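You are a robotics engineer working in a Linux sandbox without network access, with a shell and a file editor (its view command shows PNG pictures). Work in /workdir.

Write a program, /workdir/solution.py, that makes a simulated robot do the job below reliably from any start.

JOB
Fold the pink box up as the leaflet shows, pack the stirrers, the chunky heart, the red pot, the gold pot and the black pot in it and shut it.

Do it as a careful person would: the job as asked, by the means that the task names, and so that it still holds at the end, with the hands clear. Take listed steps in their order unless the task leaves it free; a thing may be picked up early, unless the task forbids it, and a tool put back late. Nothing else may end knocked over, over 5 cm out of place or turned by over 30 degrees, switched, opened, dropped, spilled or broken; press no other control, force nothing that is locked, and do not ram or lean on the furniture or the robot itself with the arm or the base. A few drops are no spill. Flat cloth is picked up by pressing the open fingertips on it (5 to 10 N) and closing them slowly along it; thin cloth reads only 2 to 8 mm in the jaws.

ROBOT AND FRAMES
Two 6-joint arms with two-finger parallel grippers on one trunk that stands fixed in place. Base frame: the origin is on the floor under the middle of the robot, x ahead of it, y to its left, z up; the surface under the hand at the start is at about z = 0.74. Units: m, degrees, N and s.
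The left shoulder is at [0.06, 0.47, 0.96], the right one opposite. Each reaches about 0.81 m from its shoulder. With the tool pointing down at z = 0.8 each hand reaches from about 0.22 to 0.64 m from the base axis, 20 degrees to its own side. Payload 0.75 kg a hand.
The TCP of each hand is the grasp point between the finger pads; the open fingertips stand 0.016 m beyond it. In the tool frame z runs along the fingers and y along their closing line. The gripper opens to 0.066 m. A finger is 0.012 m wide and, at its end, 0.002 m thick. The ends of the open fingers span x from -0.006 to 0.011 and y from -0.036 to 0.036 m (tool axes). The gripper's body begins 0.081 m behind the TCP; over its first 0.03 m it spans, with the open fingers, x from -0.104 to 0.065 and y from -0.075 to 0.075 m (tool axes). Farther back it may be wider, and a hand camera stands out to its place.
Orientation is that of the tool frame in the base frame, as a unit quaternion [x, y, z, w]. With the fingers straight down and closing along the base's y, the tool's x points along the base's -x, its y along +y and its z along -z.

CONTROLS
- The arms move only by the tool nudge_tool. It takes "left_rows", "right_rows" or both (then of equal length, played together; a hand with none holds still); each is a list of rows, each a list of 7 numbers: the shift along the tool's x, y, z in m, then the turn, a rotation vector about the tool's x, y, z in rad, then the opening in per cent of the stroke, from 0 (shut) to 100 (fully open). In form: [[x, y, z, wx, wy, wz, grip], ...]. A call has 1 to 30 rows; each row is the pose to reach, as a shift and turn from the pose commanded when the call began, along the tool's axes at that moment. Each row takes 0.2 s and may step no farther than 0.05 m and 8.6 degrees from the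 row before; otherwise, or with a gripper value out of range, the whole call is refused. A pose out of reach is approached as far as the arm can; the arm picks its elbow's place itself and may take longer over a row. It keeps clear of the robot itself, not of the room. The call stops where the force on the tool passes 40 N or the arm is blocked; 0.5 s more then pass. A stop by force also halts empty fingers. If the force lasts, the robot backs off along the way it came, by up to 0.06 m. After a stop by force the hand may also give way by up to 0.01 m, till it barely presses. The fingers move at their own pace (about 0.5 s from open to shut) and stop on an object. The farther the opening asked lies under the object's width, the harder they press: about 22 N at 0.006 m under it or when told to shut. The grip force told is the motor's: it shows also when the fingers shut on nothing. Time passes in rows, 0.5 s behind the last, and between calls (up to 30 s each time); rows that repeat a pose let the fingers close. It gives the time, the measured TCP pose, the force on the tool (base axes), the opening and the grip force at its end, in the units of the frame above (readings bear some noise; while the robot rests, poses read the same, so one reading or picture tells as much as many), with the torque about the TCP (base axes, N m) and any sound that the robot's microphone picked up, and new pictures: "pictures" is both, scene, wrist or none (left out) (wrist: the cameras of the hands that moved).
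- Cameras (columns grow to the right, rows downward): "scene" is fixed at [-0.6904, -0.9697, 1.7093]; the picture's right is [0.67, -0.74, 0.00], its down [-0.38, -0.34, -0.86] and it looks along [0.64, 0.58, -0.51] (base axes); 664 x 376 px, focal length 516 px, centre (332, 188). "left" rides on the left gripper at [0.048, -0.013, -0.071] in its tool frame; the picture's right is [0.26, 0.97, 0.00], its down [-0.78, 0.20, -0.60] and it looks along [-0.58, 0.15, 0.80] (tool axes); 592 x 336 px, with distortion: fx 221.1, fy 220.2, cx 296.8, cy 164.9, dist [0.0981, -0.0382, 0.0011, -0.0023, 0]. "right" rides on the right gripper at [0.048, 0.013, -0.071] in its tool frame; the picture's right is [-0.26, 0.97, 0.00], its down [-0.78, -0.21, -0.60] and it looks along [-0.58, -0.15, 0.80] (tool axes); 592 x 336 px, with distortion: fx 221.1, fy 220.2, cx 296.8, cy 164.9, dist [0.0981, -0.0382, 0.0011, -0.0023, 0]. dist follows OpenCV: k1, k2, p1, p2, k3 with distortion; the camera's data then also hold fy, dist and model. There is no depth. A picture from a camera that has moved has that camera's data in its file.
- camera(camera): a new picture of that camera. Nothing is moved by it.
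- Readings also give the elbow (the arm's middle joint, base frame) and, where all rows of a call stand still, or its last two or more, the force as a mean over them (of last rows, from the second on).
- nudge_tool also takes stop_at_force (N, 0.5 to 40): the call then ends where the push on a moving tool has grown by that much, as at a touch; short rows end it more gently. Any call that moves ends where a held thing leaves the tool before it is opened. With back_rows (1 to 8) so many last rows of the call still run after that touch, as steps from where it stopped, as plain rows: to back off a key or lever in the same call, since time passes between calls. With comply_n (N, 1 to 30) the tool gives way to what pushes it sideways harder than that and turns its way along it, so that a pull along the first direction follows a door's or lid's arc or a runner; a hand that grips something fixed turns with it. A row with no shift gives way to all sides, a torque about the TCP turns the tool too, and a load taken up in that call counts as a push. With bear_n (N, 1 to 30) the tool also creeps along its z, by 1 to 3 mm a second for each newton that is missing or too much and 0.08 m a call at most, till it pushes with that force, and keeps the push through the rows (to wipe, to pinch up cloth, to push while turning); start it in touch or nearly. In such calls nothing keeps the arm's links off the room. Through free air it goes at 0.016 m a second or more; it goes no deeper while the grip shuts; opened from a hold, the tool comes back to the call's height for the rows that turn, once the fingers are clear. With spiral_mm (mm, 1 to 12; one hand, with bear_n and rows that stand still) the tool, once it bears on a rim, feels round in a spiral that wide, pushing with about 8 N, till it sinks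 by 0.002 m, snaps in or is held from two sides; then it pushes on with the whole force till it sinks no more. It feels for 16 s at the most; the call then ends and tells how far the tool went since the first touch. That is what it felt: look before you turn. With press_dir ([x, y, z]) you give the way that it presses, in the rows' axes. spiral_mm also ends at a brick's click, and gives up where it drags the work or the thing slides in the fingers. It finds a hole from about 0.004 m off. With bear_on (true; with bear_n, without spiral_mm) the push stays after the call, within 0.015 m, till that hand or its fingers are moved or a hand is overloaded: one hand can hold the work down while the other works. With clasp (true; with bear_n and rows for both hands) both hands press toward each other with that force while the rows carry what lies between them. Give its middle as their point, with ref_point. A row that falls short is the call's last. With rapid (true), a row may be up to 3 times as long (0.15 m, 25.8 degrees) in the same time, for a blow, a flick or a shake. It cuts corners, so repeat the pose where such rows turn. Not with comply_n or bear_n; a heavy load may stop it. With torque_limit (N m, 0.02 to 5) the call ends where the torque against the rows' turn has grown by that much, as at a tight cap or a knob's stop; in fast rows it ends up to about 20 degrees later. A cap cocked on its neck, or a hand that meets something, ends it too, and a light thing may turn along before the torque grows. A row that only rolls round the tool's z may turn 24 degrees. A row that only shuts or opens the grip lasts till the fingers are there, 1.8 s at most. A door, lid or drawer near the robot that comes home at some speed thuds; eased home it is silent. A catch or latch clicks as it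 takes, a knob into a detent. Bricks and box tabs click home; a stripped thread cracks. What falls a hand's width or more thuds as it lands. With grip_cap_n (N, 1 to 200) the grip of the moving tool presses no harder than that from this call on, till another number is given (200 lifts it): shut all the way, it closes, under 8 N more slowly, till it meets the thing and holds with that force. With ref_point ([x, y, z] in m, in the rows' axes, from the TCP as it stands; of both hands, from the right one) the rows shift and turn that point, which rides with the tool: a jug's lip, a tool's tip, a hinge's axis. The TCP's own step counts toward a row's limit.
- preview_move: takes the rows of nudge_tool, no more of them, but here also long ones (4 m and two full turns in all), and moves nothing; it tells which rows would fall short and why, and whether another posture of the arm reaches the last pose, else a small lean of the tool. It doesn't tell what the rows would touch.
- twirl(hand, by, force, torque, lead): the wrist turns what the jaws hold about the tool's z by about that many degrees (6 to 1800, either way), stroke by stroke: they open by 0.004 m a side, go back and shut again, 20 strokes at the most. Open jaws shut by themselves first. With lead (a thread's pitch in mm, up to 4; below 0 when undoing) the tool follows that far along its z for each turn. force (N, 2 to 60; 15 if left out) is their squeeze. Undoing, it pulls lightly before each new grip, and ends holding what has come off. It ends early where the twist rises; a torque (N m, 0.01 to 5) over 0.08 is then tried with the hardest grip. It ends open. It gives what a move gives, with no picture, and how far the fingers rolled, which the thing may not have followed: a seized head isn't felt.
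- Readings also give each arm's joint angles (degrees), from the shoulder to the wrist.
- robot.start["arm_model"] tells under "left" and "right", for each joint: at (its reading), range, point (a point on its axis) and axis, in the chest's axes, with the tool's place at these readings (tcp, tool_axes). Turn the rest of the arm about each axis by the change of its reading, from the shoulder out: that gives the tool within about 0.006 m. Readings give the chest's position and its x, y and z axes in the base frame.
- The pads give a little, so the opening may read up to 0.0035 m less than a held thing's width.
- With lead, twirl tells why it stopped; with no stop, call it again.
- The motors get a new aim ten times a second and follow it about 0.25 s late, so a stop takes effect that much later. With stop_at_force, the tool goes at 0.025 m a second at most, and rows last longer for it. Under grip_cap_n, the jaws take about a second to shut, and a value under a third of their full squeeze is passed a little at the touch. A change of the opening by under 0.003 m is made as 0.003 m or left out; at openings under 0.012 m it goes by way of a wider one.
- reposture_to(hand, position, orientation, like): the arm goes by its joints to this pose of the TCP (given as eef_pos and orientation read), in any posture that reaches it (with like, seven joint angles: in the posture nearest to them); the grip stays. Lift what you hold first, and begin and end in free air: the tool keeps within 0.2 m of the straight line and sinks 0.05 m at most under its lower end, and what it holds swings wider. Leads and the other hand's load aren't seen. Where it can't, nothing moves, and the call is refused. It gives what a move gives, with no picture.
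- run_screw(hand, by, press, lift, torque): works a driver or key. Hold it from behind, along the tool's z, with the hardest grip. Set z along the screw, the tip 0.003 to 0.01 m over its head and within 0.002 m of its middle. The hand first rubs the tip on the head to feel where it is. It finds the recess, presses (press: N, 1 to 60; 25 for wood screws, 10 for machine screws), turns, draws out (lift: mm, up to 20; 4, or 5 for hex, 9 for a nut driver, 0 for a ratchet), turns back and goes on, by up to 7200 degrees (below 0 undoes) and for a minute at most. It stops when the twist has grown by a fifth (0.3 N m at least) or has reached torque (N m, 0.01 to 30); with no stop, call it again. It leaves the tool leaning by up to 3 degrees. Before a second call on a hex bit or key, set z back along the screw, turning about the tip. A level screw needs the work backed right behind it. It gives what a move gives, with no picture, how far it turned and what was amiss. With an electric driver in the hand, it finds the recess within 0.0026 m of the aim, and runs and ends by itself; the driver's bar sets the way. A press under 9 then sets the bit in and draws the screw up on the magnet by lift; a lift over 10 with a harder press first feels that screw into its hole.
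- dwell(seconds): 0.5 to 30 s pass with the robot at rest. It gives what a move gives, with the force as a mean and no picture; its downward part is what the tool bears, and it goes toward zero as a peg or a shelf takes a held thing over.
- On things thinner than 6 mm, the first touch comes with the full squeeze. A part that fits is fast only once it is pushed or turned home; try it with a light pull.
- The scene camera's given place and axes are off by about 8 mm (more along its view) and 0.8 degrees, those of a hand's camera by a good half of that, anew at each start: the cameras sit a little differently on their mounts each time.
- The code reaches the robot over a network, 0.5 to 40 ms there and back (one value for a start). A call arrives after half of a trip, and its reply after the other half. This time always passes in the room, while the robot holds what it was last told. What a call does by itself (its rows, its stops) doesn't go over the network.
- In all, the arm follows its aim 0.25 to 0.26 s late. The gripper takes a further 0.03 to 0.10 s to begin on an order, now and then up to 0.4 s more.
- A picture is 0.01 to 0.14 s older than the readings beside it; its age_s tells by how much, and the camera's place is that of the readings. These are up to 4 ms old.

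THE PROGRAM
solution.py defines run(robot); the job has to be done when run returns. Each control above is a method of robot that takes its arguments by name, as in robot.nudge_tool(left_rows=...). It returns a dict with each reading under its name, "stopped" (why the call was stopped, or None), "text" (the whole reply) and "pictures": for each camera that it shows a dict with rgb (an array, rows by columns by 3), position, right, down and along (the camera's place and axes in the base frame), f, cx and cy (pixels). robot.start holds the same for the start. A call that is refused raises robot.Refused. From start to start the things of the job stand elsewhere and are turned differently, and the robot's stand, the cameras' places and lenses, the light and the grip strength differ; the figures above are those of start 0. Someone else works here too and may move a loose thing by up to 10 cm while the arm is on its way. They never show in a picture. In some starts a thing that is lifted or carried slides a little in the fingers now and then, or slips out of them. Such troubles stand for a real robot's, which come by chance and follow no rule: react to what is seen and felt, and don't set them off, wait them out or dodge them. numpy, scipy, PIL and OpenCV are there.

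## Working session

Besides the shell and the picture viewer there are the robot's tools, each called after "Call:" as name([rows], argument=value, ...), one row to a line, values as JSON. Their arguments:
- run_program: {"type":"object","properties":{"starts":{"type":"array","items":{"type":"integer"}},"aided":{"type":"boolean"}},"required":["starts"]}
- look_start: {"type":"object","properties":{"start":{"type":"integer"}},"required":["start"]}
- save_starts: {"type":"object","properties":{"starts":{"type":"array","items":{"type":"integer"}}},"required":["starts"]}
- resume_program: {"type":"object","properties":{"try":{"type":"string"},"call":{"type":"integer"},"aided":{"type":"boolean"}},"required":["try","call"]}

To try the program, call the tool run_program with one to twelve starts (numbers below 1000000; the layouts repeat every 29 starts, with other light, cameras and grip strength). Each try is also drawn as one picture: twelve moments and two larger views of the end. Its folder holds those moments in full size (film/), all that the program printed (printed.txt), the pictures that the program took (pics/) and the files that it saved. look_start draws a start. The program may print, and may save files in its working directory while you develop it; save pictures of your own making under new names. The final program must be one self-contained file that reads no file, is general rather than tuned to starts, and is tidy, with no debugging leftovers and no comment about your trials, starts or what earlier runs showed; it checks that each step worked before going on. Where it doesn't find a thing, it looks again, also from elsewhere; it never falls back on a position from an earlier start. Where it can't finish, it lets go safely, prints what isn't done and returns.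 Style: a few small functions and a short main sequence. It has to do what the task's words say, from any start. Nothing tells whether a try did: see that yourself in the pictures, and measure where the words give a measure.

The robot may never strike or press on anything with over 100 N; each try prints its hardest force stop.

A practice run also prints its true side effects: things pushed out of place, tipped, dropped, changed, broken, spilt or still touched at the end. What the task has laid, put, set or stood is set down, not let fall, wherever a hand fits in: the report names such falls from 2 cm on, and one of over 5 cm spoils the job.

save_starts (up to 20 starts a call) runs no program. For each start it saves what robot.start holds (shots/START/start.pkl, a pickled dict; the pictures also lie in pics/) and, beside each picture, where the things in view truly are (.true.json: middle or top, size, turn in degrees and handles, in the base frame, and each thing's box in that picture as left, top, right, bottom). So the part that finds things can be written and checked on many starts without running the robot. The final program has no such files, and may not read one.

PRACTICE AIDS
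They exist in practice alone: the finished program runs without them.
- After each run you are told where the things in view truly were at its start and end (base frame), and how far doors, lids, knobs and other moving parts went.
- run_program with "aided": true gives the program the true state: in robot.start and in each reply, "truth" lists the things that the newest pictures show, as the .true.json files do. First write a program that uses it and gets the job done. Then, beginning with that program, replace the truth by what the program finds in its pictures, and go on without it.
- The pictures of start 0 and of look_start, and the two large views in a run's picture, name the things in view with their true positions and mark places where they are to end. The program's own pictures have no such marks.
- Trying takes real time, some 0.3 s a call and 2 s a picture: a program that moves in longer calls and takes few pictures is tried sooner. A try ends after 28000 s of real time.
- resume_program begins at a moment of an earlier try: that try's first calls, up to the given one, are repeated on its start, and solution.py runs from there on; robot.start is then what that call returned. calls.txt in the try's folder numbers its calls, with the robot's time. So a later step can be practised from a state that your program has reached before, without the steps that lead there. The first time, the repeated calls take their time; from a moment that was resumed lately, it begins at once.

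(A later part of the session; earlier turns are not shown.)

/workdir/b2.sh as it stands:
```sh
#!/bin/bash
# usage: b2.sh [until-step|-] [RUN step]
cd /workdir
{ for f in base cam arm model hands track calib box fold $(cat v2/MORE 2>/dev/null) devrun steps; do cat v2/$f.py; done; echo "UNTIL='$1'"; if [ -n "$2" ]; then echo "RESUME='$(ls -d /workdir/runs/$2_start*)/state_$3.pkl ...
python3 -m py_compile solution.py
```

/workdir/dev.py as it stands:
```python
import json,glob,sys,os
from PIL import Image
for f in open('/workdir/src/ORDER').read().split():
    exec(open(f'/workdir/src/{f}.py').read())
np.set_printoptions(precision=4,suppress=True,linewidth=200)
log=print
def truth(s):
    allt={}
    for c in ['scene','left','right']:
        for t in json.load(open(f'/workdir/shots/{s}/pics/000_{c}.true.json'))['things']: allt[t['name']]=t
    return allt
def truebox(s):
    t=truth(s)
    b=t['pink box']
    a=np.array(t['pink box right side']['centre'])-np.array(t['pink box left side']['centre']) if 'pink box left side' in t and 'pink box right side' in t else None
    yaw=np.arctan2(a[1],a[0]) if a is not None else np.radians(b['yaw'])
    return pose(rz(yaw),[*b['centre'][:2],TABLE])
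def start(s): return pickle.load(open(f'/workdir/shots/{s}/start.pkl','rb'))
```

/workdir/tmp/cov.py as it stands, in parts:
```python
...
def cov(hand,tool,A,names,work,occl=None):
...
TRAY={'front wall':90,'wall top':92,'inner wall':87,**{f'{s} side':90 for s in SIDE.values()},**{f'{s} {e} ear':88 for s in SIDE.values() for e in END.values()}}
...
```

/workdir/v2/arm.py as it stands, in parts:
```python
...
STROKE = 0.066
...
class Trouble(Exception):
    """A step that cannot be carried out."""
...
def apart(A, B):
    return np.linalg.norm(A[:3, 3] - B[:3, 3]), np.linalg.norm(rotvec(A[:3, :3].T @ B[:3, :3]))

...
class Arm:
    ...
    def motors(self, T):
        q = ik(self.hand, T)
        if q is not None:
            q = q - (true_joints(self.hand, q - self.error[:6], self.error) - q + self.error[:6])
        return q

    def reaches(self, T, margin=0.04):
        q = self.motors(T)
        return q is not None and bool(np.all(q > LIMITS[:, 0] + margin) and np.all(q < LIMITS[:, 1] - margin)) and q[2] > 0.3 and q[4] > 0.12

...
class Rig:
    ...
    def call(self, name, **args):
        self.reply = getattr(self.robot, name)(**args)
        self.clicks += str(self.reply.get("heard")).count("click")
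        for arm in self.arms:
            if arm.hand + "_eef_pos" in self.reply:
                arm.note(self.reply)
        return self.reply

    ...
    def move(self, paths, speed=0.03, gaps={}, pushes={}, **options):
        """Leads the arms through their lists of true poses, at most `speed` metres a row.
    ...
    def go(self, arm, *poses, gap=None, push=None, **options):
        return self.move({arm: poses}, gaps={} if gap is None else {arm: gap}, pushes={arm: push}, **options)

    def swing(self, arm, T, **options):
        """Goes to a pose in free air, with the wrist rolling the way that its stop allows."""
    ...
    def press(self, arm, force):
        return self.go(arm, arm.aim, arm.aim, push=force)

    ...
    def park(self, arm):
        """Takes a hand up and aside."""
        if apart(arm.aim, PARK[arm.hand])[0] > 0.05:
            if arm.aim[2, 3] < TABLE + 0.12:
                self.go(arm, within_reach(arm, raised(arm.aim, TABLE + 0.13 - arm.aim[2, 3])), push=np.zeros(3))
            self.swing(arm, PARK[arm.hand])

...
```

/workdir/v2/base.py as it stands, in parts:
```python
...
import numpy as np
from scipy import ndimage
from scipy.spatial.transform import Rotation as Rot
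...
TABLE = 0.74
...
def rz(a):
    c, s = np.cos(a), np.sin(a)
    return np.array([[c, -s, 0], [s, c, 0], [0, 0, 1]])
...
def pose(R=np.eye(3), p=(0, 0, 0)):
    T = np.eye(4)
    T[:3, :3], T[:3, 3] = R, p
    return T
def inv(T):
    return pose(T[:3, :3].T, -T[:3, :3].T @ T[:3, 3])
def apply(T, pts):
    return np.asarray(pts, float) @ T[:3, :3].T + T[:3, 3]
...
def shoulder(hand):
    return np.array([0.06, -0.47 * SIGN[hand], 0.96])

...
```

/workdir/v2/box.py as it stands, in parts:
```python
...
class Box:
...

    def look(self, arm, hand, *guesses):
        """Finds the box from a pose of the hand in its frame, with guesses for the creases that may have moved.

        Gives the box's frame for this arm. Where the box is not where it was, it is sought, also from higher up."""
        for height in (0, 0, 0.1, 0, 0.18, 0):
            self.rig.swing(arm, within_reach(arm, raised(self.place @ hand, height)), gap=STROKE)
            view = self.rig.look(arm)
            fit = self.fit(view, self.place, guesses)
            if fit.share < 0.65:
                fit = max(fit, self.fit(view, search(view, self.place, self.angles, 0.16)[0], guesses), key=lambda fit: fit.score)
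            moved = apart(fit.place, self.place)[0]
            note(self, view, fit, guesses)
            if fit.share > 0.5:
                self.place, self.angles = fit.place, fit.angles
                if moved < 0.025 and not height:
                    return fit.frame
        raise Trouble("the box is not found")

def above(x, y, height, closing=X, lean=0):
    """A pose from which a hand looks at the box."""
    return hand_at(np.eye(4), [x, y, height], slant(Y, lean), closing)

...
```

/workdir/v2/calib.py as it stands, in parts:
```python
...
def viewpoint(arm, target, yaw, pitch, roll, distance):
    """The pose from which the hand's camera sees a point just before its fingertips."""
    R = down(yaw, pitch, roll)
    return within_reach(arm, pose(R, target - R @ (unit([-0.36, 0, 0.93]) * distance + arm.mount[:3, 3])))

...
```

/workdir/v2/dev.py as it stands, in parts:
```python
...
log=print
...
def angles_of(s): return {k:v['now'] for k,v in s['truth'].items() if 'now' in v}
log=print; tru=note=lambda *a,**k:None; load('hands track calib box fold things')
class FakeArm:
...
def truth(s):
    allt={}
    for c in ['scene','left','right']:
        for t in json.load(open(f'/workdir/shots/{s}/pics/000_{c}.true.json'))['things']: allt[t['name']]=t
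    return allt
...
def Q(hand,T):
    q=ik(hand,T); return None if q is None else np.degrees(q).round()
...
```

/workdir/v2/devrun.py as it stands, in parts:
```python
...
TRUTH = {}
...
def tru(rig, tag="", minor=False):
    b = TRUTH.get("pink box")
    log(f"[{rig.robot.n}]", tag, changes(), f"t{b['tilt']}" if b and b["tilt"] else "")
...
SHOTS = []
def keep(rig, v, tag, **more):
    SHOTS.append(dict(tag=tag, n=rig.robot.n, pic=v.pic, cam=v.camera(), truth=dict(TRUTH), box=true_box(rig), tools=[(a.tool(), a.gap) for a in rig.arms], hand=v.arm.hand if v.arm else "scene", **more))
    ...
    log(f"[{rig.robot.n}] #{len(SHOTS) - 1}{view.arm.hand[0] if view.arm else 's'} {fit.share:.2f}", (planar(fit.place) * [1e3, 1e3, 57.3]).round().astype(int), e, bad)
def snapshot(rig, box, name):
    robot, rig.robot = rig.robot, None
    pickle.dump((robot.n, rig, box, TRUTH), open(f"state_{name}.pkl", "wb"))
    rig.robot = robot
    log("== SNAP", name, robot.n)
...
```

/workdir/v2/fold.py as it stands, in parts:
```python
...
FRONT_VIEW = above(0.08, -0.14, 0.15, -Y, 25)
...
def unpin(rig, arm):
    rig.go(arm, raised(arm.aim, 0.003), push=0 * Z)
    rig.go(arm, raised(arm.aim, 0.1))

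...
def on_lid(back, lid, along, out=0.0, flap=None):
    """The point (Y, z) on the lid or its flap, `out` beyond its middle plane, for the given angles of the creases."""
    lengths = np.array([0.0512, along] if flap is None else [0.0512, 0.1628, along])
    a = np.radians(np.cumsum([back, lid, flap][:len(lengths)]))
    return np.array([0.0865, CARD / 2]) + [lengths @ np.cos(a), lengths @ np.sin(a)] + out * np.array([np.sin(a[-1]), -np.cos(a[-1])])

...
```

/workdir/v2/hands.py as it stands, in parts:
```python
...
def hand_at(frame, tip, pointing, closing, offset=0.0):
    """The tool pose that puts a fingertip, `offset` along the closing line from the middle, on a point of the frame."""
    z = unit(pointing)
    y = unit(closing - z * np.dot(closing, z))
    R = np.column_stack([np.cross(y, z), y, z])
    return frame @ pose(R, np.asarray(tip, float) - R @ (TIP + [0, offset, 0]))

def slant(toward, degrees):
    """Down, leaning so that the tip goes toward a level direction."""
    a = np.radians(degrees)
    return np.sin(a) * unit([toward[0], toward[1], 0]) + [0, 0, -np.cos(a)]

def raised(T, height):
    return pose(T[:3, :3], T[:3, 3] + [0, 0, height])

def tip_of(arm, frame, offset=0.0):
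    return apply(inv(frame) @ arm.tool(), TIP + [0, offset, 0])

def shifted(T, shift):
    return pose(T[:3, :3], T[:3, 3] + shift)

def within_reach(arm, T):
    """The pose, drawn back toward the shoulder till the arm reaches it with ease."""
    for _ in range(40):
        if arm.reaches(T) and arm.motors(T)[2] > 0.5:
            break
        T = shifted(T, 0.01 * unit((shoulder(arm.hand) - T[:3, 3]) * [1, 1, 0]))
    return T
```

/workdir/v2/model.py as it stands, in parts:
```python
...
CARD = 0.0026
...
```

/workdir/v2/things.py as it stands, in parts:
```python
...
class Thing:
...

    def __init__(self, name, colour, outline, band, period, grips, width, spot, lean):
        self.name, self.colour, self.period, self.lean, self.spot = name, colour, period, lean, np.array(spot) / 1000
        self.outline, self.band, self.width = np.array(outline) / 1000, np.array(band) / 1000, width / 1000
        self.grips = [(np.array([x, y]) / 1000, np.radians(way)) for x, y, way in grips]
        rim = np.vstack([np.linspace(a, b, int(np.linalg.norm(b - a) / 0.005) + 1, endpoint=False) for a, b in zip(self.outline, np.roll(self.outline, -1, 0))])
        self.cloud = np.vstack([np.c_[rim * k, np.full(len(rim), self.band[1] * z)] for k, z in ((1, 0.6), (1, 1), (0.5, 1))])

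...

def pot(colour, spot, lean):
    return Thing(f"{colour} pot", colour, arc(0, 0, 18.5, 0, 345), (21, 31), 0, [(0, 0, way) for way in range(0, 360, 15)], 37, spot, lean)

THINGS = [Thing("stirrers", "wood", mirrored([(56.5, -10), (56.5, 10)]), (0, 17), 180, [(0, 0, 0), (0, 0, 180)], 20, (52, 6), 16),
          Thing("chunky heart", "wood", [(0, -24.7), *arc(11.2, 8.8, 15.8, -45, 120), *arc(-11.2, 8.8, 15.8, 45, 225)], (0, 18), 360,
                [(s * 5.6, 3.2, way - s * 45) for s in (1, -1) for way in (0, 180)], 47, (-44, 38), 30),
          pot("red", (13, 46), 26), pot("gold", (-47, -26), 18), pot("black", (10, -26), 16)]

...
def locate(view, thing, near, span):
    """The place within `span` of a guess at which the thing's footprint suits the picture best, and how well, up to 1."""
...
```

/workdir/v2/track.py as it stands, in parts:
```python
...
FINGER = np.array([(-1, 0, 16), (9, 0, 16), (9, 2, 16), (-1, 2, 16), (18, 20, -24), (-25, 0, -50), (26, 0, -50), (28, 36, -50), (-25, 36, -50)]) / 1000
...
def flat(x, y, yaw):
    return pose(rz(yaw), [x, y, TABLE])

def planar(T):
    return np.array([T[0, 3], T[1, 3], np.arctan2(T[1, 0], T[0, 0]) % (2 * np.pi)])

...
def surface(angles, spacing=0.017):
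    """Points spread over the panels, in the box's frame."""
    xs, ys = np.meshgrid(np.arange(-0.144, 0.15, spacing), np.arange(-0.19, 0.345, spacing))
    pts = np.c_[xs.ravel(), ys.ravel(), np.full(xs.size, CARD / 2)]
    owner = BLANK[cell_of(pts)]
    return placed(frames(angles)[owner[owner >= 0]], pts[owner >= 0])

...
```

```bash
cd /workdir && sed -i 's/arc(0, 0, 18.5, 0, 345), (21, 31), 0, \[(0, 0, way) for way in range(0, 360, 15)\], 37/arc(0, 0, 17.3, 0, 345), (20, 31), 0, [(0, 0, way) for way in range(0, 360, 15)], 35/' v2/things.py
sed -i 's/^from scipy import ndimage/from scipy import ndimage\nfrom scipy.spatial import cKDTree/' v2/base.py
cat > v2/pack.py <<'E'

# ---------------------------------------------------------------- packing
LOOKOUTS = [(0.38, 0.17), (0.53, 0.2), (0.37, 0.33), (0.33, 0.04), (0.5, 0.06), (0.52, 0.38), (0.27, 0.2), (0.38, -0.08), (0.62, 0.25), (0.3, 0.45)]

def seek(rig, thing, places):
    """Looks for a thing where it was last and then all over the table, noting every thing that is seen."""
    arm, best = rig.left, (None, 0.4)
    for x, y in ([places.pop(thing)[:2, 3]] if thing in places else []) + LOOKOUTS:
        way = [x, y, TABLE] - shoulder(arm.hand)
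        rig.swing(arm, viewpoint(arm, [x, y, TABLE], np.degrees(np.arctan2(way[1], way[0])), 8, 0, 0.3), gap=STROKE)
        view = rig.look(arm)
        seen = {other: locate(view, other, flat(x, y, 0), 0.18) for other in THINGS}
        places.update({other: place for other, (place, score) in seen.items() if score > 0.66})
        noted(rig, view, thing, seen)
        if thing in places:
            return places[thing]
        best = max(best, seen[thing], key=lambda found: found[1])
    if best[0] is None:
        raise Trouble(f"the {thing.name} cannot be found")
    places[thing] = best[0]
    return best[0]

def hand_cloud(gap):
    """Points on the fingers' edges and under the camera, in the tool's frame."""
    finger = np.vstack([np.linspace(FINGER[a], FINGER[b], 15) for a, b in ((0, 5), (1, 6), (2, 7), (3, 8))]) + Y * gap / 2
    return np.vstack([finger, finger * [1, -1, 1], np.mgrid[0.035:0.066:0.01, -0.035:0.011:0.009, -0.072:-0.07].reshape(3, -1).T])

def grasp_at(spot, height, azimuth, lean):
    """The hand on an upright thing that stands on a spot, with the camera on the side of the wrist."""
    way = rz(azimuth)[:, 0]
    pointing = slant(way, lean)
    return hand_at(np.eye(4), np.array([*spot, height / 2]) + pointing * (0.3 * height - 0.001), pointing, np.cross(Z, way))

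def at_ease(arm, T):
    return arm.reaches(T) and arm.motors(T)[2] > 0.52

def plan(arm, box, thing, places):
    """The grip in the thing's frame and the hand's pose in the box that best keep clear of the walls and the other things."""
    others = [apply(place, other.cloud) for other, place in places.items() if other is not thing]
    obstacles = cKDTree(np.vstack([apply(box.place, surface(box.angles, 0.004)), *others]))
    def room(poses, cloud):
        return obstacles.query([apply(T, cloud) for T in poses], distance_upper_bound=0.01)[0].min(1).clip(0, 0.009)
    def comfort(T):
        q = arm.motors(T)
        return min(q[4], 0.6) - 0.1 * abs(q[3]) - 0.1 * abs(q[5])
    spots = thing.spot + 0.008 * np.mgrid[-14:15, -9:10].reshape(2, -1).T
    spots, options = spots[(np.abs(spots) < [0.075, 0.066]).all(1)], []
    for lean in range(thing.lean - 6, 42, 6):
        grips = [grasp_at(spot, thing.band[1], way, lean) for spot, way in thing.grips]
        grips = [grip for grip in grips if at_ease(arm, places[thing] @ grip) and arm.reaches(raised(places[thing] @ grip, 0.07))]
        if not grips:
            continue
        takes = [places[thing] @ grip for grip in grips]
        merits = room(takes, hand_cloud(thing.width + 0.022)) + 0.005 * np.array([comfort(T) for T in takes])
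        grip = grips[merits.argmax()]
        cloud = np.vstack([hand_cloud(thing.width + 0.009), apply(inv(grip), thing.cloud)])
        for facing in np.radians([90, 120]):
            puts = [raised(grasp_at(spot, thing.band[1], facing, lean), CARD) for spot in spots]
            scores = room([box.place @ put for put in puts], cloud[apply(puts[0], cloud)[:, 2] > 0.012]) - 0.06 * np.linalg.norm(spots - thing.spot, axis=1)
            best = next((i for i in np.argsort(-scores) if at_ease(arm, box.place @ puts[i])), None)
            if best is not None:
                options.append((scores[best] + 0.5 * merits.max() - 1e-4 * abs(lean - thing.lean), grip, puts[best]))
    if not options:
        raise Trouble(f"the {thing.name} cannot be reached")
    return max(options, key=lambda option: option[0])[1:]

def pick(rig, thing, place, grip):
    """Takes a thing up after a close look; tells whether it is in the fingers."""
    arm = rig.left
    rig.swing(arm, within_reach(arm, place @ grip @ pose(p=-0.09 * Z)), gap=STROKE)
    view = rig.look(arm)
    now, score = locate(view, thing, place, 0.03)
    noted(rig, view, thing, {thing: (now, score)})
    take = now @ grip
    if score < 0.35 or apart(now, place)[0] > 0.018 or apart(now, place)[1] > 0.3 or not arm.reaches(take):
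        return False
    rig.go(arm, raised(take, 0.035), gap=thing.width + 0.022)
    rig.go(arm, take, speed=0.01)
    rig.go(arm, take, take, gap=0, grip_cap_n=200)
    tru(rig, f"   gripped {arm.gap}")
    if abs(arm.gap - thing.width) < 0.007:
        return rig.go(arm, raised(take, 0.062), speed=0.015)
    rig.go(arm, take, gap=STROKE)
    rig.go(arm, raised(take, 0.07))
    return False

def put_in(rig, box, thing, put):
    """Carries what the left hand holds just over the walls and sets it down; gives up where it slips out."""
    arm = rig.left
    if rig.swing(arm, raised(box.place @ put, 0.064), speed=0.02) and arm.gap > thing.width / 2:
        put = box.look(arm, raised(put, 0.064), gap=0) @ put
        if rig.go(arm, raised(put, 0.064), raised(put, 0.015), speed=0.012):
            rig.go(arm, put, put, speed=0.005)
    tru(rig, f"   put {arm.gap} {arm.force}")
    rig.go(arm, arm.aim, gap=max(arm.gap + 0.01, thing.width))
    rig.go(arm, within_reach(arm, raised(arm.aim, 0.09)), speed=0.015)

def holds(box, place):
    return bool((np.abs(apply(inv(box.place), place[:3, 3])[:2]) < [0.09, 0.078]).all())

def pack(rig, box):
    rig.park(rig.right)
    places = {}
    for thing in THINGS:
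        if thing not in places:
            seek(rig, thing, places)
    for thing in THINGS:
        for _ in range(8):
            place = seek(rig, thing, places)
            if holds(box, place):
                break
            grip, put = plan(rig.left, box, thing, places)
            if pick(rig, thing, place, grip):
                put_in(rig, box, thing, put)
                places[thing] = flat(*planar(rig.left.aim @ inv(grip)))
        else:
            raise Trouble(f"the {thing.name} cannot be put in the box")
    rig.park(rig.left)
E
cat > v2/shut.py <<'E'

# ---------------------------------------------------------------- shutting the lid
# the back wall's and the lid's angle, how far up the lid the right hand pushes, and the hand's lean
LID_PATH = [(55, 0, 0.14, 58), (75, 3, 0.13, 52), (88, 12, 0.125, 50), (89, 20, 0.113, 48), (89, 30, 0.1, 47),
            (89, 45, 0.066, 40), (89, 52, 0.058, 37), (89, 62, 0.06, 35), (89, 67, 0.06, 33)]
LID_VIEW = hand_at(np.eye(4), [0.05, 0.27, 0.24], slant(-Y, 5), X)
FLAP_VIEW = hand_at(np.eye(4), [0.11, -0.17, 0.14], slant([-0.45, 1, 0], 35), -X)

def behind_lid(frame, back, lid, along, lean, out=0.002):
    """The open right hand with one finger on the lid and the other behind the back wall."""
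    return hand_at(frame, [0, *on_lid(back, lid, along, out)], slant(-Y, lean), -Y, STROKE / 2)

def before_box(frame, y, z):
    return hand_at(frame, [0, y - 0.002, z], slant(Y, 42), -Y)

def lower_lid(rig, box, frame):
    """The right hand brings the lid two thirds of the way down, while the left one keeps the box from sliding."""
    left, right = rig.arms
    front = box.look(left, FRONT_VIEW)
    rig.swing(left, before_box(front, -0.12, 0.1), gap=0)
    rig.go(left, before_box(front, -0.11, 0.042))
    rig.go(left, before_box(front, -0.092, 0.042), speed=0.005)
    back, lid = box.angles["back wall"], box.angles.get("lid", 0)
    path = [step for step in LID_PATH[:-1] if step[0] + step[1] > back + lid + 10] + LID_PATH[-1:]
    along, lean = path[0][2] + 0.01, path[0][3] + 2
    rig.swing(right, behind_lid(frame, back, lid, 0.2, lean, 0.02), gap=STROKE)
    rig.go(right, behind_lid(frame, back, lid, along, lean, 0.02))
    rig.go(right, behind_lid(frame, back, lid, along, lean), *[behind_lid(frame, *step) for step in path], speed=0.005)
    rig.go(left, before_box(front, -0.13, 0.06), before_box(front, -0.15, 0.12))
    box.angles.update({"back wall": 90, "lid": 61})

def tuck_flap(rig, box, frame):
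    """The left hand pushes the flap in behind the front wall while the lid goes down, and then presses the lid home."""
    left, right = rig.arms
    front = box.look(left, FLAP_VIEW, *[{"lid": lid, "lid flap": box.angles["lid flap"]} for lid in (52, 61, 70)])
    start, rest = box.angles["back wall"] + box.angles["lid"] - 90, box.angles["lid flap"]
    def at(lid, flap, along, out=0.0012):
        return before_box(front, *on_lid(90, lid, along, out, flap))
    rig.swing(left, at(start, rest, 0.032, 0.04), gap=0)
    rig.go(left, at(start, rest, 0.032, 0.013))
    for flap, along in ((rest, 0.032), (70, 0.029), (85, 0.027), (104, 0.025)):
        rig.go(left, at(start, flap, along), speed=0.004, push=front[:3, 1] * (flap - rest) * 0.12)
    tru(rig, f"   flap pushed {tip_of(left, front)}")
    for lid, lean in ((70, 30), (75, 28), (79, 27)):
        rig.move({left: [at(lid, 103, 0.025)], right: [behind_lid(frame, 89, lid + 3, 0.06, lean)]}, speed=0.003)
    tru(rig, f"   lid down {tip_of(left, front)}")
    rig.go(left, before_box(front, -0.095, 0.067), push=0 * Z, speed=0.005)
    rig.go(left, before_box(front, -0.095, 0.105), before_box(front, -0.06, 0.1))
    rig.go(left, before_box(front, -0.06, 0.054), speed=0.004, push=-5 * Z)
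    rig.press(left, -10 * Z)
    rig.call("dwell", seconds=9)
    tru(rig, f"   lid pressed {tip_of(left, front)}")
    rig.go(right, shifted(right.aim, frame[:3, :3] @ [0, 0.006, 0.006]), raised(shifted(right.aim, 0.02 * frame[:3, 1]), 0.16))
    unpin(rig, left)
    rig.park(left)

def shut(rig, box):
    states = [{"back wall": back, "lid": lid, "lid flap": flap} for back, lid, flap in ((88, 94, 85), (36, 0, 55), (50, 25, 55), (52, 50, 55), (65, 60, 55), (85, 80, 60))]
    for attempt in range(4):
        frame = box.look(rig.right, LID_VIEW, *states)
        if box.angles["back wall"] + box.angles["lid"] > 176:
            return rig.park(rig.right)
        if attempt < 3:
            lower_lid(rig, box, frame)
            tuck_flap(rig, box, frame)
    raise Trouble("the lid does not stay shut")
E
python3 - <<'E'
import re
p='/workdir/v2/box.py'; s=open(p).read()
s=s.replace("def look(self, arm, hand, *guesses):","def look(self, arm, hand, *guesses, gap=STROKE):").replace("height)), gap=STROKE)","height)), gap=gap)").replace("fit.share > 0.5:","fit.share > 0.58:")
open(p,'w').write(s)
p='/workdir/v2/devrun.py'; s=open(p).read()
s=s.replace("def snapshot(","""def noted(rig, view, thing, seen):
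    keep(rig, view, "thing " + thing.name)
    out = []
    for t, (T, sc) in seen.items():
        x = TRUTH.get(t.name)
        if t is thing or sc > 0.66 and x and np.linalg.norm(T[:2, 3] - x["centre"][:2]) > 0.02:
            e = "" if x is None else (((T[:2, 3] - x["centre"][:2]) * 1e3).round().astype(int), x["tilt"])
            out.append(f"{t.name[:4]} {sc:.2f} {(T[:2, 3] * 1e3).round().astype(int)} {e}".replace("array", ""))
    log(f"[{rig.robot.n}] #{len(SHOTS) - 1}", *out)
def snapshot(""")
open(p,'w').write(s)
p='/workdir/v2/dev.py'; s=open(p).read()
s=s.replace("box fold things')","box fold things pack shut')").replace("tru=note=","tru=note=noted=")
open(p,'w').write(s)
E
echo "things pack shut" > v2/MORE
cat > v2/steps.py <<'E'

def end(rig, box): pass
STEPS = [raise_sides, fold_ears, raise_front, roll_inner, crease_lid, raise_back, pack, shut, end]
E
cat > tmp/p1.py <<'E'
__name__='x'; exec(open('tmp/cov.py').read())
W={**TRAY,'left lid wing':95,'right lid wing':92,'lid flap':55}
class B: place=flat(0.372,-0.07,np.pi); angles={**W,'back wall':36}
arm=ARMS['left']
for s in [int(a) for a in sys.argv[1:]]:
    t=truth(s); places={th:flat(*t[th.name]['centre'][:2],np.radians(t[th.name]['yaw'])) for th in THINGS if th.name in t}
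    out=[]; t0=time.time()
    for th in list(places):
        try: g,put=plan(arm,B,th,places)
        except Trouble as e: out.append(str(e)); continue
        obs=cKDTree(np.vstack([apply(B.place,surface(B.angles,0.004))]+[apply(p,o.cloud) for o,p in places.items() if o is not th]))
        c1=obs.query(apply(places[th]@g,hand_cloud(th.width+0.022)))[0].min()
        P=apply(B.place@put,np.vstack([hand_cloud(th.width+0.009),apply(inv(g),th.cloud)])); c2=obs.query(P[P[:,2]>TABLE+.012])[0].min()
        places[th]=B.place@put@inv(g)
        out.append(f"{th.name[:3]} l{np.degrees(np.arccos(-g[2,2])):.0f} f{np.degrees(np.arctan2(put[1,2],put[0,2])):.0f} {(put[:2,3]*1e3).round().astype(int)} c{c1*1e3:.0f},{c2*1e3:.0f}")
    print(s,' | '.join(out),round(time.time()-t0))
E
python3 tmp/p1.py $(seq 0 28)
```

```text
0 sti l16 f90 [44  7] c67,10 | chu l30 f120 [-43  36] c22,10 | red l26 f90 [-11 -18] c29,11 | gol l18 f120 [-56 -25] c69,3 | bla l16 f120 [  9 -17] c156,2 5
1 sti l16 f90 [44  7] c48,10 | chu l30 f120 [-43  36] c70,10 | red l26 f90 [-11 -10] c31,10 | gol l18 f90 [-39 -41] c31,6 | bla l16 f90 [ 10 -40] c266,2 4
2 sti l16 f90 [44  7] c20,10 | chu l30 f120 [-43  36] c29,10 | red l26 f90 [-11 -10] c60,10 | gol l18 f90 [-39 -41] c56,6 | bla l16 f90 [ 10 -40] c197,2 3
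3 sti l16 f90 [44  7] c4,10 | chu l30 f120 [-43  36] c49,10 | red l26 f120 [-11   6] c65,9 | gol l18 f90 [-31 -33] c133,10 | bla l16 f90 [ 10 -32] c213,3 3
4 sti l16 f90 [44  7] c98,10 | chu l30 f120 [-43  36] c90,10 | red l26 f90 [-11 -10] c16,10 | gol l18 f90 [-39 -41] c34,6 | bla l16 f90 [ 10 -40] c122,2 3
5 sti l16 f90 [44  7] c56,10 | chu l30 f120 [-43  36] c53,10 | red l26 f90 [-11 -10] c93,10 | gol l18 f90 [-39 -41] c238,6 | bla l16 f90 [ 10 -40] c81,2 3
6 sti l16 f90 [44  7] c91,10 | chu l30 f120 [-43  36] c39,10 | red l26 f120 [-11   6] c50,9 | gol l18 f90 [-31 -33] c85,10 | bla l16 f90 [ 10 -32] c161,3 3
7 sti l16 f90 [44  7] c44,10 | chu l30 f120 [-43  36] c56,10 | red l26 f90 [-11 -18] c67,11 | gol l18 f120 [-56 -25] c182,3 | bla l16 f120 [  9 -17] c54,2 4
8 sti l16 f90 [44  7] c42,10 | chu l30 f120 [-43  36] c17,10 | red l26 f120 [-11   6] c74,9 | gol l18 f90 [-31 -33] c63,10 | bla l16 f90 [ 10 -32] c164,3 4
9 sti l16 f90 [44  7] c56,10 | chu l30 f120 [-43  36] c40,10 | red l20 f120 [-12  -9] c66,10 | gol l18 f90 [-39 -41] c254,6 | bla l22 f120 [ 10 -25] c186,1 3
10 sti l16 f90 [44  7] c27,10 | chu l30 f120 [-43  36] c20,10 | red l26 f120 [-11   6] c84,9 | gol l18 f90 [-31 -33] c65,10 | bla l16 f90 [ 10 -32] c196,3 3
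11 sti l16 f90 [44  7] c64,10 | chu l30 f120 [-43  36] c30,10 | red l26 f120 [-11   6] c108,9 | gol l18 f90 [-31 -33] c23,10 | bla l16 f90 [ 10 -32] c117,3 3
12 sti l16 f90 [44  7] c84,10 | chu l30 f120 [-43  36] c98,10 | red l26 f120 [-11   6] c23,9 | gol l18 f90 [-31 -33] c97,10 | bla l16 f90 [ 10 -32] c53,3 3
13 sti l16 f90 [44  7] c47,10 | chu l30 f120 [-43  36] c21,10 | red l26 f90 [-11 -10] c165,10 | gol l18 f90 [-39 -41] c20,6 | bla l16 f90 [ 10 -40] c86,2 2
14 sti l16 f90 [44  7] c29,10 | chu l30 f120 [-43  36] c20,10 | red l26 f120 [-11   6] c45,9 | gol l18 f90 [-31 -33] c146,10 | bla l16 f90 [ 10 -32] c116,3 3
15 sti l16 f90 [44  7] c26,10 | bla l16 f90 [ -6 -24] c260,9 2
16 sti l16 f90 [44  7] c42,10 | chu l30 f120 [-43  36] c47,10 | red l26 f120 [-11   6] c27,9 | gol l18 f90 [-31 -33] c17,10 | bla l16 f90 [ 10 -32] c268,3 3
17 sti l16 f90 [44  7] c27,10 | chu l30 f120 [-43  36] c46,10 | red l26 f90 [-11 -18] c12,11 | gol l18 f120 [-56 -25] c74,3 | bla l16 f120 [  9 -17] c129,2 3
18 sti l16 f90 [44  7] c35,10 | chu l30 f120 [-43  36] c22,10 | red l26 f90 [-11 -10] c9,10 | gol l18 f90 [-39 -41] c109,6 | bla l16 f90 [ 10 -40] c71,2 4
19 sti l16 f90 [44  7] c47,10 | chu l30 f120 [-43  36] c31,10 | red l26 f120 [-11   6] c26,9 | gol l18 f90 [-31 -33] c67,10 | bla l16 f90 [ 10 -32] c146,3 4
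20 sti l16 f90 [44  7] c35,10 | chu l30 f120 [-43  36] c98,10 | red l26 f120 [-11   6] c29,9 | gol l18 f90 [-31 -33] c108,10 | bla l16 f90 [ 10 -32] c290,3 4
21 sti l16 f90 [44  7] c53,10 | chu l30 f120 [-43  36] c22,10 | red l26 f90 [-11 -10] c37,10 | gol l18 f90 [-39 -41] c36,6 | bla l16 f90 [ 10 -40] c259,2 4
22 sti l16 f90 [44  7] c101,10 | chu l30 f120 [-43  36] c31,10 | red l26 f120 [-11   6] c57,9 | gol l12 f90 [-39 -32] c115,10 | bla l16 f90 [ 10 -24] c326,2 4
23 sti l10 f90 [44  8] c102,11 | chu l36 f120 [-42  35] c9,12 | red l26 f90 [-11 -18] c12,11 | gol l18 f120 [-56 -25] c124,3 | bla l16 f120 [  9 -17] c94,2 4
24 sti l16 f90 [44  7] c81,10 | chu l30 f120 [-43  36] c41,10 | red l26 f90 [-11 -18] c32,11 | gol l18 f120 [-56 -25] c39,3 | bla l16 f120 [  9 -17] c65,2 5
25 sti l16 f90 [44  7] c73,10 | chu l30 f120 [-43  36] c31,10 | red l26 f90 [-11 -18] c47,11 | gol l18 f120 [-56 -25] c124,3 | bla l16 f120 [  9 -17] c98,2 4
26 sti l16 f90 [44  7] c52,10 | chu l30 f120 [-43  36] c76,10 | red l26 f120 [-11   6] c74,9 | gol l18 f90 [-31 -33] c190,10 | bla l16 f90 [ 10 -32] c92,3 4
27 sti l16 f90 [44  7] c55,10 | chu l30 f120 [-43  36] c29,10 | red l26 f120 [-11   6] c45,9 | gol l18 f90 [-31 -33] c43,10 | bla l16 f90 [ 10 -32] c94,3 4
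28 sti l16 f90 [44  7] c55,10 | chu l30 f120 [-43  36] c32,10 | red l26 f90 [-11 -10] c36,10 | gol l18 f90 [-39 -41] c90,6 | bla l16 f90 [ 10 -40] c190,2 4
```

```bash
cd /workdir && cat > tmp/p2.py <<'E'
__name__='x'; exec(open('tmp/cov.py').read())
W={**TRAY,'left lid wing':95,'right lid wing':92,'lid flap':55,'back wall':36}
place=flat(0.374,-0.072,np.pi); arm=ARMS['left']
walls=cKDTree(surface(W,0.003))
rng=np.random.default_rng(int(sys.argv[1]))
def ev(P,show=False):
    done=[]; cs=[]
    for th,(x,y,lean,facing) in zip(THINGS,P):
        put=raised(grasp_at((x/1e3,y/1e3),th.band[1],np.radians(facing),lean),CARD)
        q=arm.motors(place@put)
        if q is None or q[2]<0.56: return -1
        own=np.vstack([apply(put@inv(grasp_at(sp,th.band[1],w,lean)),th.cloud) for sp,w in (th.grips if 'heart' in th.name else th.grips[:1])])
        if np.abs(own[:,0]).max()>0.079 or own[:,1].min()<-0.064 or own[:,1].max()>0.072: return -1
        c=np.vstack([apply(put,hand_cloud(th.width+0.009)),own]); c=c[c[:,2]>0.016]
        d=walls.query(c,distance_upper_bound=0.0135)[0].min()-0.0013
        if done: d=min(d,cKDTree(np.vstack(done)).query(c)[0].min())
        cs.append(min(d,0.0122)); done.append(own)
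    if show: print(np.round(np.array(cs)*1e3,1))
    return min(cs)+0.1*np.mean(cs)-2e-5*np.abs(P[:,2]-20).mean()
P=np.array([(52,6,16,90),(-44,38,30,120),(13,46,26,120),(-47,-26,18,120),(10,-26,16,120)],float); b=ev(P,True)
t0=time.time(); best=(b,P)
while time.time()-t0<100:
    Q_=P.copy(); i=rng.integers(5); Q_[i]+=np.round(rng.normal(size=4)*[2,2,1.5,6]); Q_[:,2]=Q_[:,2].clip(12,36)
    v=ev(Q_)
    if v>b+0.0003*(1-(time.time()-t0)/100)*np.log(rng.random()): P,b=Q_,v
    if b>best[0]: best=(b,P)
print(best[1].tolist()); ev(best[1],True)
E
python3 tmp/p2.py 1 & python3 tmp/p2.py 2; wait
```

```text
[0.6 8.7 2.7 0.6 2. ]
[[5.0, 13.0, 21.0, 104.0], [-38.0, -29.0, 15.0, 104.0], [47.0, -18.0, 12.0, 169.0], [-50.0, 21.0, 26.0, 150.0], [36.0, 17.0, 26.0, 173.0]]
[12.2  4.6  6.2  3.4  3.1]
[0.6 8.7 2.7 0.6 2. ]
[[7.0, 14.0, 23.0, 122.0], [-45.0, 10.0, 29.0, 157.0], [60.0, -2.0, 20.0, 30.0], [-15.0, -41.0, 12.0, 91.0], [26.0, 54.0, 24.0, 84.0]]
[12.2  4.3  7.1  8.9  4.3]
```

```bash
cd /workdir && python3 - <<'E'
p='/workdir/v2/pack.py'; s=open(p).read()
s=s.replace("""    finger = np.vstack([np.linspace(FINGER[a], FINGER[b], 15) for a, b in ((0, 5), (1, 6), (2, 7), (3, 8))]) + Y * gap / 2
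""","""    finger = np.linspace(FINGER[:4], [(-0.023, 0, -0.05), (0.023, 0, -0.05), (0.023, 0.029, -0.05), (-0.023, 0.029, -0.05)], 15).reshape(-1, 3) + Y * gap / 2
""").replace("thing.width + 0.009","thing.width + 0.006")
open(p,'w').write(s)
E
sed -i 's/th.width+0.009/th.width+0.006/; s/Q_\[:,2\]=Q_\[:,2\].clip(12,36)/Q_[:,2]=Q_[:,2].clip(12,36); Q_[:,3]=Q_[:,3].clip(75,135)/; s/0.0003\*/0.00015*/' tmp/p2.py; sed -i 's/th.width+0.009/th.width+0.006/' tmp/p1.py
python3 tmp/p2.py 1 & python3 tmp/p2.py 2; wait
```

```text
[ 6.8 12.2  1.1  6.4  3.6]
[[52.0, -6.0, 23.0, 75.0], [-48.0, 34.0, 36.0, 121.0], [14.0, 50.0, 22.0, 119.0], [-42.0, -42.0, 12.0, 90.0], [3.0, -2.0, 20.0, 128.0]]
[11.5 12.2 11.5 12.1 11.8]
[ 6.8 12.2  1.1  6.4  3.6]
[[52.0, -6.0, 23.0, 75.0], [-48.0, 32.0, 34.0, 122.0], [14.0, 51.0, 24.0, 120.0], [-42.0, -42.0, 13.0, 90.0], [4.0, -3.0, 21.0, 133.0]]
[11.5 12.1 11.5 12.  11.7]
```

```bash
cd /workdir && python3 - <<'E'
p='/workdir/v2/things.py'; s=open(p).read()
s=s.replace("width, spot, lean):\n        self.name, self.colour, self.period, self.lean, self.spot = name, colour, period, lean, np.array(spot) / 1000",
"width, spot, lean, facing):\n        self.name, self.colour, self.period = name, colour, period\n        self.spot, self.lean, self.facing = np.array(spot) / 1000, lean, facing")
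s=s.replace("def pot(colour, spot, lean):","def pot(colour, *packing):").replace("35, spot, lean)","35, *packing)")
s=s.replace("(52, 6), 16)","(52, -6), 23, 75)").replace("(-44, 38), 30)","(-48, 33), 34, 121)").replace('pot("red", (13, 46), 26), pot("gold", (-47, -26), 18), pot("black", (10, -26), 16)','pot("red", (14, 50), 24, 120), pot("gold", (-42, -42), 13, 90), pot("black", (4, -3), 21, 130)')
open(p,'w').write(s)
p='/workdir/v2/pack.py'; s=open(p).read()
s=s.replace("""        for facing in np.radians([90, 120]):
            puts = [raised(grasp_at(spot, thing.band[1], facing, lean), CARD) for spot in spots]""","""        for turn in (0, -20, 20):
            puts = [raised(grasp_at(spot, thing.band[1], np.radians(thing.facing + turn), lean), CARD) for spot in spots]""")
s=s.replace("- 1e-4 * abs(lean - thing.lean), grip","- 1e-4 * abs(lean - thing.lean) - 5e-5 * abs(turn), grip").replace("range(thing.lean - 6, 42, 6)","range(10 + (thing.lean - 10) % 7, 42, 7)").replace("- 0.06 * np.linalg","- 0.15 * np.linalg")
open(p,'w').write(s)
E
python3 tmp/p1.py $(seq 0 14) > tmp/a.txt & python3 tmp/p1.py $(seq 15 28) > tmp/b.txt; wait; cat tmp/a.txt tmp/b.txt | sed 's/sti l23 f75 \[52 -5\]/S/; s/chu l34 f121 \[-47  31\]/H/;' | cut -c1-170
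cat > tmp/cov3.py <<'E'
__name__='x'; exec(open('tmp/cov.py').read())
I=np.eye(4); P=flat(0.374,-0.072,np.pi)
W={**TRAY,'left lid wing':95,'right lid wing':92,'lid flap':55}
def ok(h,d): return {k:T for k,T in d.items() if at_ease(ARMS[h],P@T)}
best('left',ok('left',{(x,y,h,a,l,c):hand_at(I,[x,y,h],slant([a,1,0],l),{'X':-X,'Y':-Y}[c]) for x in (0.06,0.11) for y in (-.2,-.15) for h in (.1,.16) for a in (0,-.5) for l in (25,45) for c in 'XY'}),[{**W,'back wall':90,'lid':61}],['lid','lid flap'],[0,-.08,.11],6)
print(cov('left',FLAP_VIEW,{**W,'back wall':90,'lid':61},['lid','lid flap'],[0,-.08,.11]),Q('left',P@FLAP_VIEW))
best('right',ok('right',{(x,y,h,l):hand_at(I,[x,y,h],slant(-Y,l),X) for x in (0.0,0.06,0.11) for y in (.15,.21,.27,.33) for h in (.22,.26) for l in (0,15,30)}),[{**W,'back wall':36},{**W,'back wall':88,'lid':94,'lid flap':85}],['back wall','lid'],[0,.1,.08],6)
for A in [{**W,'back wall':36},{**W,'back wall':88,'lid':94,'lid flap':85},{**W,'back wall':52,'lid':50}]: print(cov('right',LID_VIEW,A,['back wall','lid'],[0,.1,.08]),Q('right',P@LID_VIEW))
E
python3 tmp/cov3.py
```

```text
0 sti l23 f75 [52 -7] c75,12 | chu l34 f121 [-46  30] c65,12 | red l24 f120 [14 50] c33,11 | gol l13 f90 [-42 -40] c57,12 | bla l21 f130 [ 3 -2] c160,11 4
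1 sti l23 f75 [52 -7] c56,12 | chu l34 f121 [-46  30] c68,12 | red l24 f120 [14 50] c39,11 | gol l13 f90 [-42 -40] c16,12 | bla l21 f130 [ 3 -2] c261,11 5
2 sti l23 f75 [52 -7] c22,12 | chu l34 f121 [-46  30] c34,12 | red l24 f120 [14 50] c69,11 | gol l13 f90 [-42 -40] c61,12 | bla l21 f130 [ 3 -2] c227,11 7
3 sti l23 f75 [52 -7] c8,12 | chu l34 f121 [-46  30] c45,12 | red l24 f120 [14 50] c69,11 | gol l13 f90 [-42 -40] c126,12 | bla l21 f130 [ 3 -2] c207,11 5
4 sti l23 f75 [52 -7] c99,12 | chu l34 f121 [-46  30] c96,12 | red l24 f120 [14 50] c18,11 | gol l13 f90 [-42 -40] c38,12 | bla l21 f130 [ 3 -2] c130,11 4
5 sti l23 f75 [52 -7] c61,12 | chu l34 f121 [-46  30] c27,12 | red l24 f120 [14 50] c93,11 | gol l13 f90 [-42 -40] c247,12 | bla l21 f130 [ 3 -2] c87,11 4
6 sti l23 f75 [52 -7] c79,12 | chu l34 f121 [-46  30] c43,12 | red l24 f120 [14 50] c58,11 | gol l13 f90 [-42 -40] c90,12 | bla l21 f130 [ 3 -2] c167,11 4
7 sti l23 f75 [52 -7] c32,12 | chu l34 f121 [-46  30] c80,12 | red l24 f120 [14 50] c72,11 | gol l13 f90 [-42 -40] c157,12 | bla l21 f130 [ 3 -2] c80,11 4
8 sti l23 f75 [52 -7] c31,12 | chu l34 f121 [-46  30] c21,12 | red l24 f120 [14 50] c74,11 | gol l13 f90 [-42 -40] c105,12 | bla l21 f130 [ 3 -2] c219,11 4
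9 sti l23 f75 [52 -7] c63,12 | chu l34 f121 [-46  30] c47,12 | red l24 f120 [14 50] c72,11 | gol l13 f90 [-42 -40] c261,12 | bla l21 f130 [ 3 -2] c194,11 4
10 sti l23 f75 [52 -7] c32,12 | chu l34 f121 [-46  30] c13,12 | red l24 f120 [14 50] c98,11 | gol l13 f90 [-42 -40] c73,12 | bla l21 f130 [ 3 -2] c249,11 4
11 sti l23 f75 [52 -7] c64,12 | chu l34 f121 [-46  30] c32,12 | red l24 f120 [14 50] c108,11 | gol l13 f90 [-42 -40] c32,12 | bla l21 f130 [ 3 -2] c146,11 4
12 sti l23 f75 [52 -7] c91,12 | chu l34 f121 [-46  30] c96,12 | red l24 f120 [14 50] c31,11 | gol l13 f90 [-42 -40] c138,12 | bla l21 f130 [ 3 -2] c92,11 4
13 sti l23 f75 [52 -7] c45,12 | chu l34 f121 [-46  30] c15,12 | red l24 f120 [14 50] c105,11 | gol l13 f90 [-42 -40] c20,12 | bla l21 f130 [ 3 -2] c48,11 4
14 sti l23 f75 [52 -7] c30,12 | chu l34 f121 [-46  30] c13,12 | red l24 f120 [14 50] c45,11 | gol l13 f90 [-42 -40] c158,12 | bla l21 f130 [ 3 -2] c125,11 5
15 sti l23 f75 [52 -7] c15,12 | bla l21 f130 [ 3 -2] c201,11 2
16 sti l23 f75 [52 -7] c51,12 | chu l34 f121 [-46  30] c32,12 | red l24 f120 [14 50] c36,11 | gol l13 f90 [-42 -40] c16,12 | bla l21 f130 [ 3 -2] c223,11 4
17 sti l23 f75 [52 -7] c29,12 | chu l34 f121 [-46  30] c41,12 | red l24 f120 [14 50] c22,11 | gol l13 f90 [-42 -40] c86,12 | bla l21 f130 [ 3 -2] c172,11 4
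18 sti l23 f75 [52 -7] c34,12 | chu l34 f121 [-46  30] c25,12 | red l24 f120 [14 50] c14,11 | gol l13 f90 [-42 -40] c114,12 | bla l21 f130 [ 3 -2] c77,11 5
19 sti l23 f75 [52 -7] c38,12 | chu l34 f121 [-46  30] c11,12 | red l24 f120 [14 50] c29,11 | gol l13 f90 [-42 -40] c66,12 | bla l21 f130 [ 3 -2] c141,11 4
20 sti l23 f75 [52 -7] c38,12 | chu l34 f121 [-46  30] c103,12 | red l24 f120 [14 50] c33,11 | gol l13 f90 [-42 -40] c119,12 | bla l21 f130 [ 3 -2] c232,11 4
21 sti l23 f75 [52 -7] c41,12 | chu l34 f121 [-46  30] c15,12 | red l24 f120 [14 50] c40,11 | gol l13 f90 [-42 -40] c31,12 | bla l21 f130 [ 3 -2] c255,11 4
22 sti l23 f75 [52 -7] c103,12 | chu l34 f121 [-46  30] c32,12 | red l24 f120 [14 50] c71,11 | gol l13 f90 [-42 -40] c122,12 | bla l21 f130 [ 3 -2] c282,11 4
23 sti l23 f75 [52 -7] c117,12 | chu l34 f121 [-46  30] c10,12 | red l24 f120 [14 50] c22,11 | gol l13 f90 [-42 -40] c152,12 | bla l21 f130 [ 3 -2] c103,11 4
24 sti l23 f75 [52 -7] c87,12 | chu l34 f121 [-46  30] c37,12 | red l24 f120 [14 50] c37,11 | gol l13 f90 [-42 -40] c49,12 | bla l21 f130 [ 3 -2] c66,11 4
25 sti l23 f75 [52 -7] c78,12 | chu l34 f121 [-46  30] c34,12 | red l24 f120 [14 50] c33,11 | gol l13 f90 [-42 -40] c153,12 | bla l21 f130 [ 3 -2] c105,11 4
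26 sti l23 f75 [52 -7] c57,12 | chu l34 f121 [-46  30] c82,12 | red l24 f120 [14 50] c81,11 | gol l13 f90 [-42 -40] c130,12 | bla l21 f130 [ 3 -2] c99,11 6
27 sti l23 f75 [52 -7] c46,12 | chu l34 f121 [-46  30] c25,12 | red l24 f120 [14 50] c46,11 | gol l13 f90 [-42 -40] c51,12 | bla l21 f130 [ 3 -2] c154,11 7
28 sti l23 f75 [52 -7] c56,12 | chu l34 f121 [-46  30] c36,12 | red l24 f120 [14 50] c43,11 | gol l13 f90 [-42 -40] c68,12 | bla l21 f130 [ 3 -2] c231,11 7
['lid', 'lid flap'] [0, -0.08, 0.11]
   (0.11, -0.15, 0.1, 0, 45, 'Y') 337 [0.3 0.4 0.5 0.9 0.9]
   (0.11, -0.15, 0.1, -0.5, 25, 'Y') 268 [0.4 0.3 0.6 0.8 1.3]
   (0.11, -0.15, 0.1, 0, 25, 'Y') 284 [0.5 0.3 0.6 0.8 1.2]
   (0.11, -0.15, 0.16, 0, 45, 'X') 331 [0.3 0.5 0.5 1.1 0.9]
   (0.11, -0.15, 0.16, -0.5, 25, 'Y') 263 [0.3 0.4 0.8 0.7 1.3]
   (0.11, -0.15, 0.16, 0, 25, 'Y') 304 [0.3 0.4 0.7 0.7 1.5]
(302, array([0.4496, 0.7442, 0.6578, 1.558 , 1.1088])) [ 60.   3. 128.  14.  15. -39.]
['back wall', 'lid'] [0, 0.1, 0.08]
   (0.11, 0.15, 0.22, 30) 235 [0.7 0.7 1.  1.2 8.8]
   (0.06, 0.15, 0.22, 30) 162 [ 1.   0.7  1.1  1.4 11.4]
   (0.11, 0.21, 0.26, 15) 172 [ 0.8  1.   1.4  2.  12.3]
   (0.11, 0.21, 0.26, 30) 196 [ 0.7  0.9  1.2  2.  13.3]
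   (0.11, 0.21, 0.22, 15) 177 [ 0.8  1.   1.3  2.  13.2]
   (0.11, 0.15, 0.22, 0) 219 [ 0.8  0.6  1.2  1.4 14.9]
(304, array([0.3625, 0.6001, 0.5871, 2.5273, 3.2742])) [ 23. -12. 116.   5.  75. -68.]
(148, array([ 0.886 ,  1.2141,  1.3535,  3.521 , 15.    ])) [ 23. -12. 116.   5.  75. -68.]
(142, array([0.3012, 3.0897, 2.3633, 4.2734, 4.5284])) [ 23. -12. 116.   5.  75. -68.]
```

```bash
cd /workdir && python3 - <<'E'
p='/workdir/v2/shut.py'; s=open(p).read()
s=s.replace("FLAP_VIEW = hand_at(np.eye(4), [0.11, -0.17, 0.14], slant([-0.45, 1, 0], 35), -X)","FLAP_VIEW = above(0.11, -0.15, 0.1, -Y, 45)")
s=s[:s.index("def shut(")]+'''def shut(rig, box):
    states = [{"back wall": back, "lid": lid, "lid flap": flap} for back, lid, flap in ((36, 0, 55), (50, 25, 55), (52, 50, 55), (65, 60, 55), (85, 80, 90), (88, 94, 85))]
    for _ in range(3):
        frame = box.look(rig.right, LID_VIEW, {name: box.angles.get(name, 0) for name in ("back wall", "lid")})
        lower_lid(rig, box, frame)
        tuck_flap(rig, box, frame)
        rig.park(rig.right)
        box.look(rig.left, FLAP_VIEW, *states)
        if box.angles["back wall"] + box.angles["lid"] > 176:
            return rig.park(rig.left)
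    raise Trouble("the lid does not stay shut")
'''
s=s.replace("    unpin(rig, left)\n    rig.park(left)\n","    unpin(rig, left)\n")
open(p,'w').write(s)
E
cat > tmp/cov3.py <<'E'
__name__='x'; exec(open('tmp/cov.py').read())
P=flat(0.374,-0.072,np.pi)
W={**TRAY,'left lid wing':95,'right lid wing':92,'lid flap':55}
for A in [{**W,'back wall':36},{**W,'back wall':88,'lid':94,'lid flap':85},{**W,'back wall':85,'lid':85,'lid flap':90},{**W,'back wall':52,'lid':50}]: print(cov('left',FLAP_VIEW,A,['back wall','lid'],[0,-.08,.08]),Q('left',P@FLAP_VIEW))
E
python3 tmp/cov3.py; cp runs/064_start3/state_end.pkl runs/064_start3/state_pack.pkl; ./b2.sh - 064 pack; grep SNAP runs/064_start3/log.txt
```

```text
(299, array([0.3729, 0.6461, 0.7307, 3.6953, 5.0921])) [ 49.  16. 128.  91.  28. -32.]
(260, array([0.383 , 0.4904, 0.6674, 1.4854, 1.8012])) [ 49.  16. 128.  91.  28. -32.]
(290, array([0.2909, 0.4203, 0.607 , 0.8001, 0.9096])) [ 49.  16. 128.  91.  28. -32.]
(333, array([0.384 , 0.5295, 0.6881, 2.5914, 2.4268])) [ 49.  16. 128.  91.  28. -32.]
== SNAP roll_inner 253
== SNAP crease_lid 307
== SNAP raise_back 490
== SNAP end 509
```

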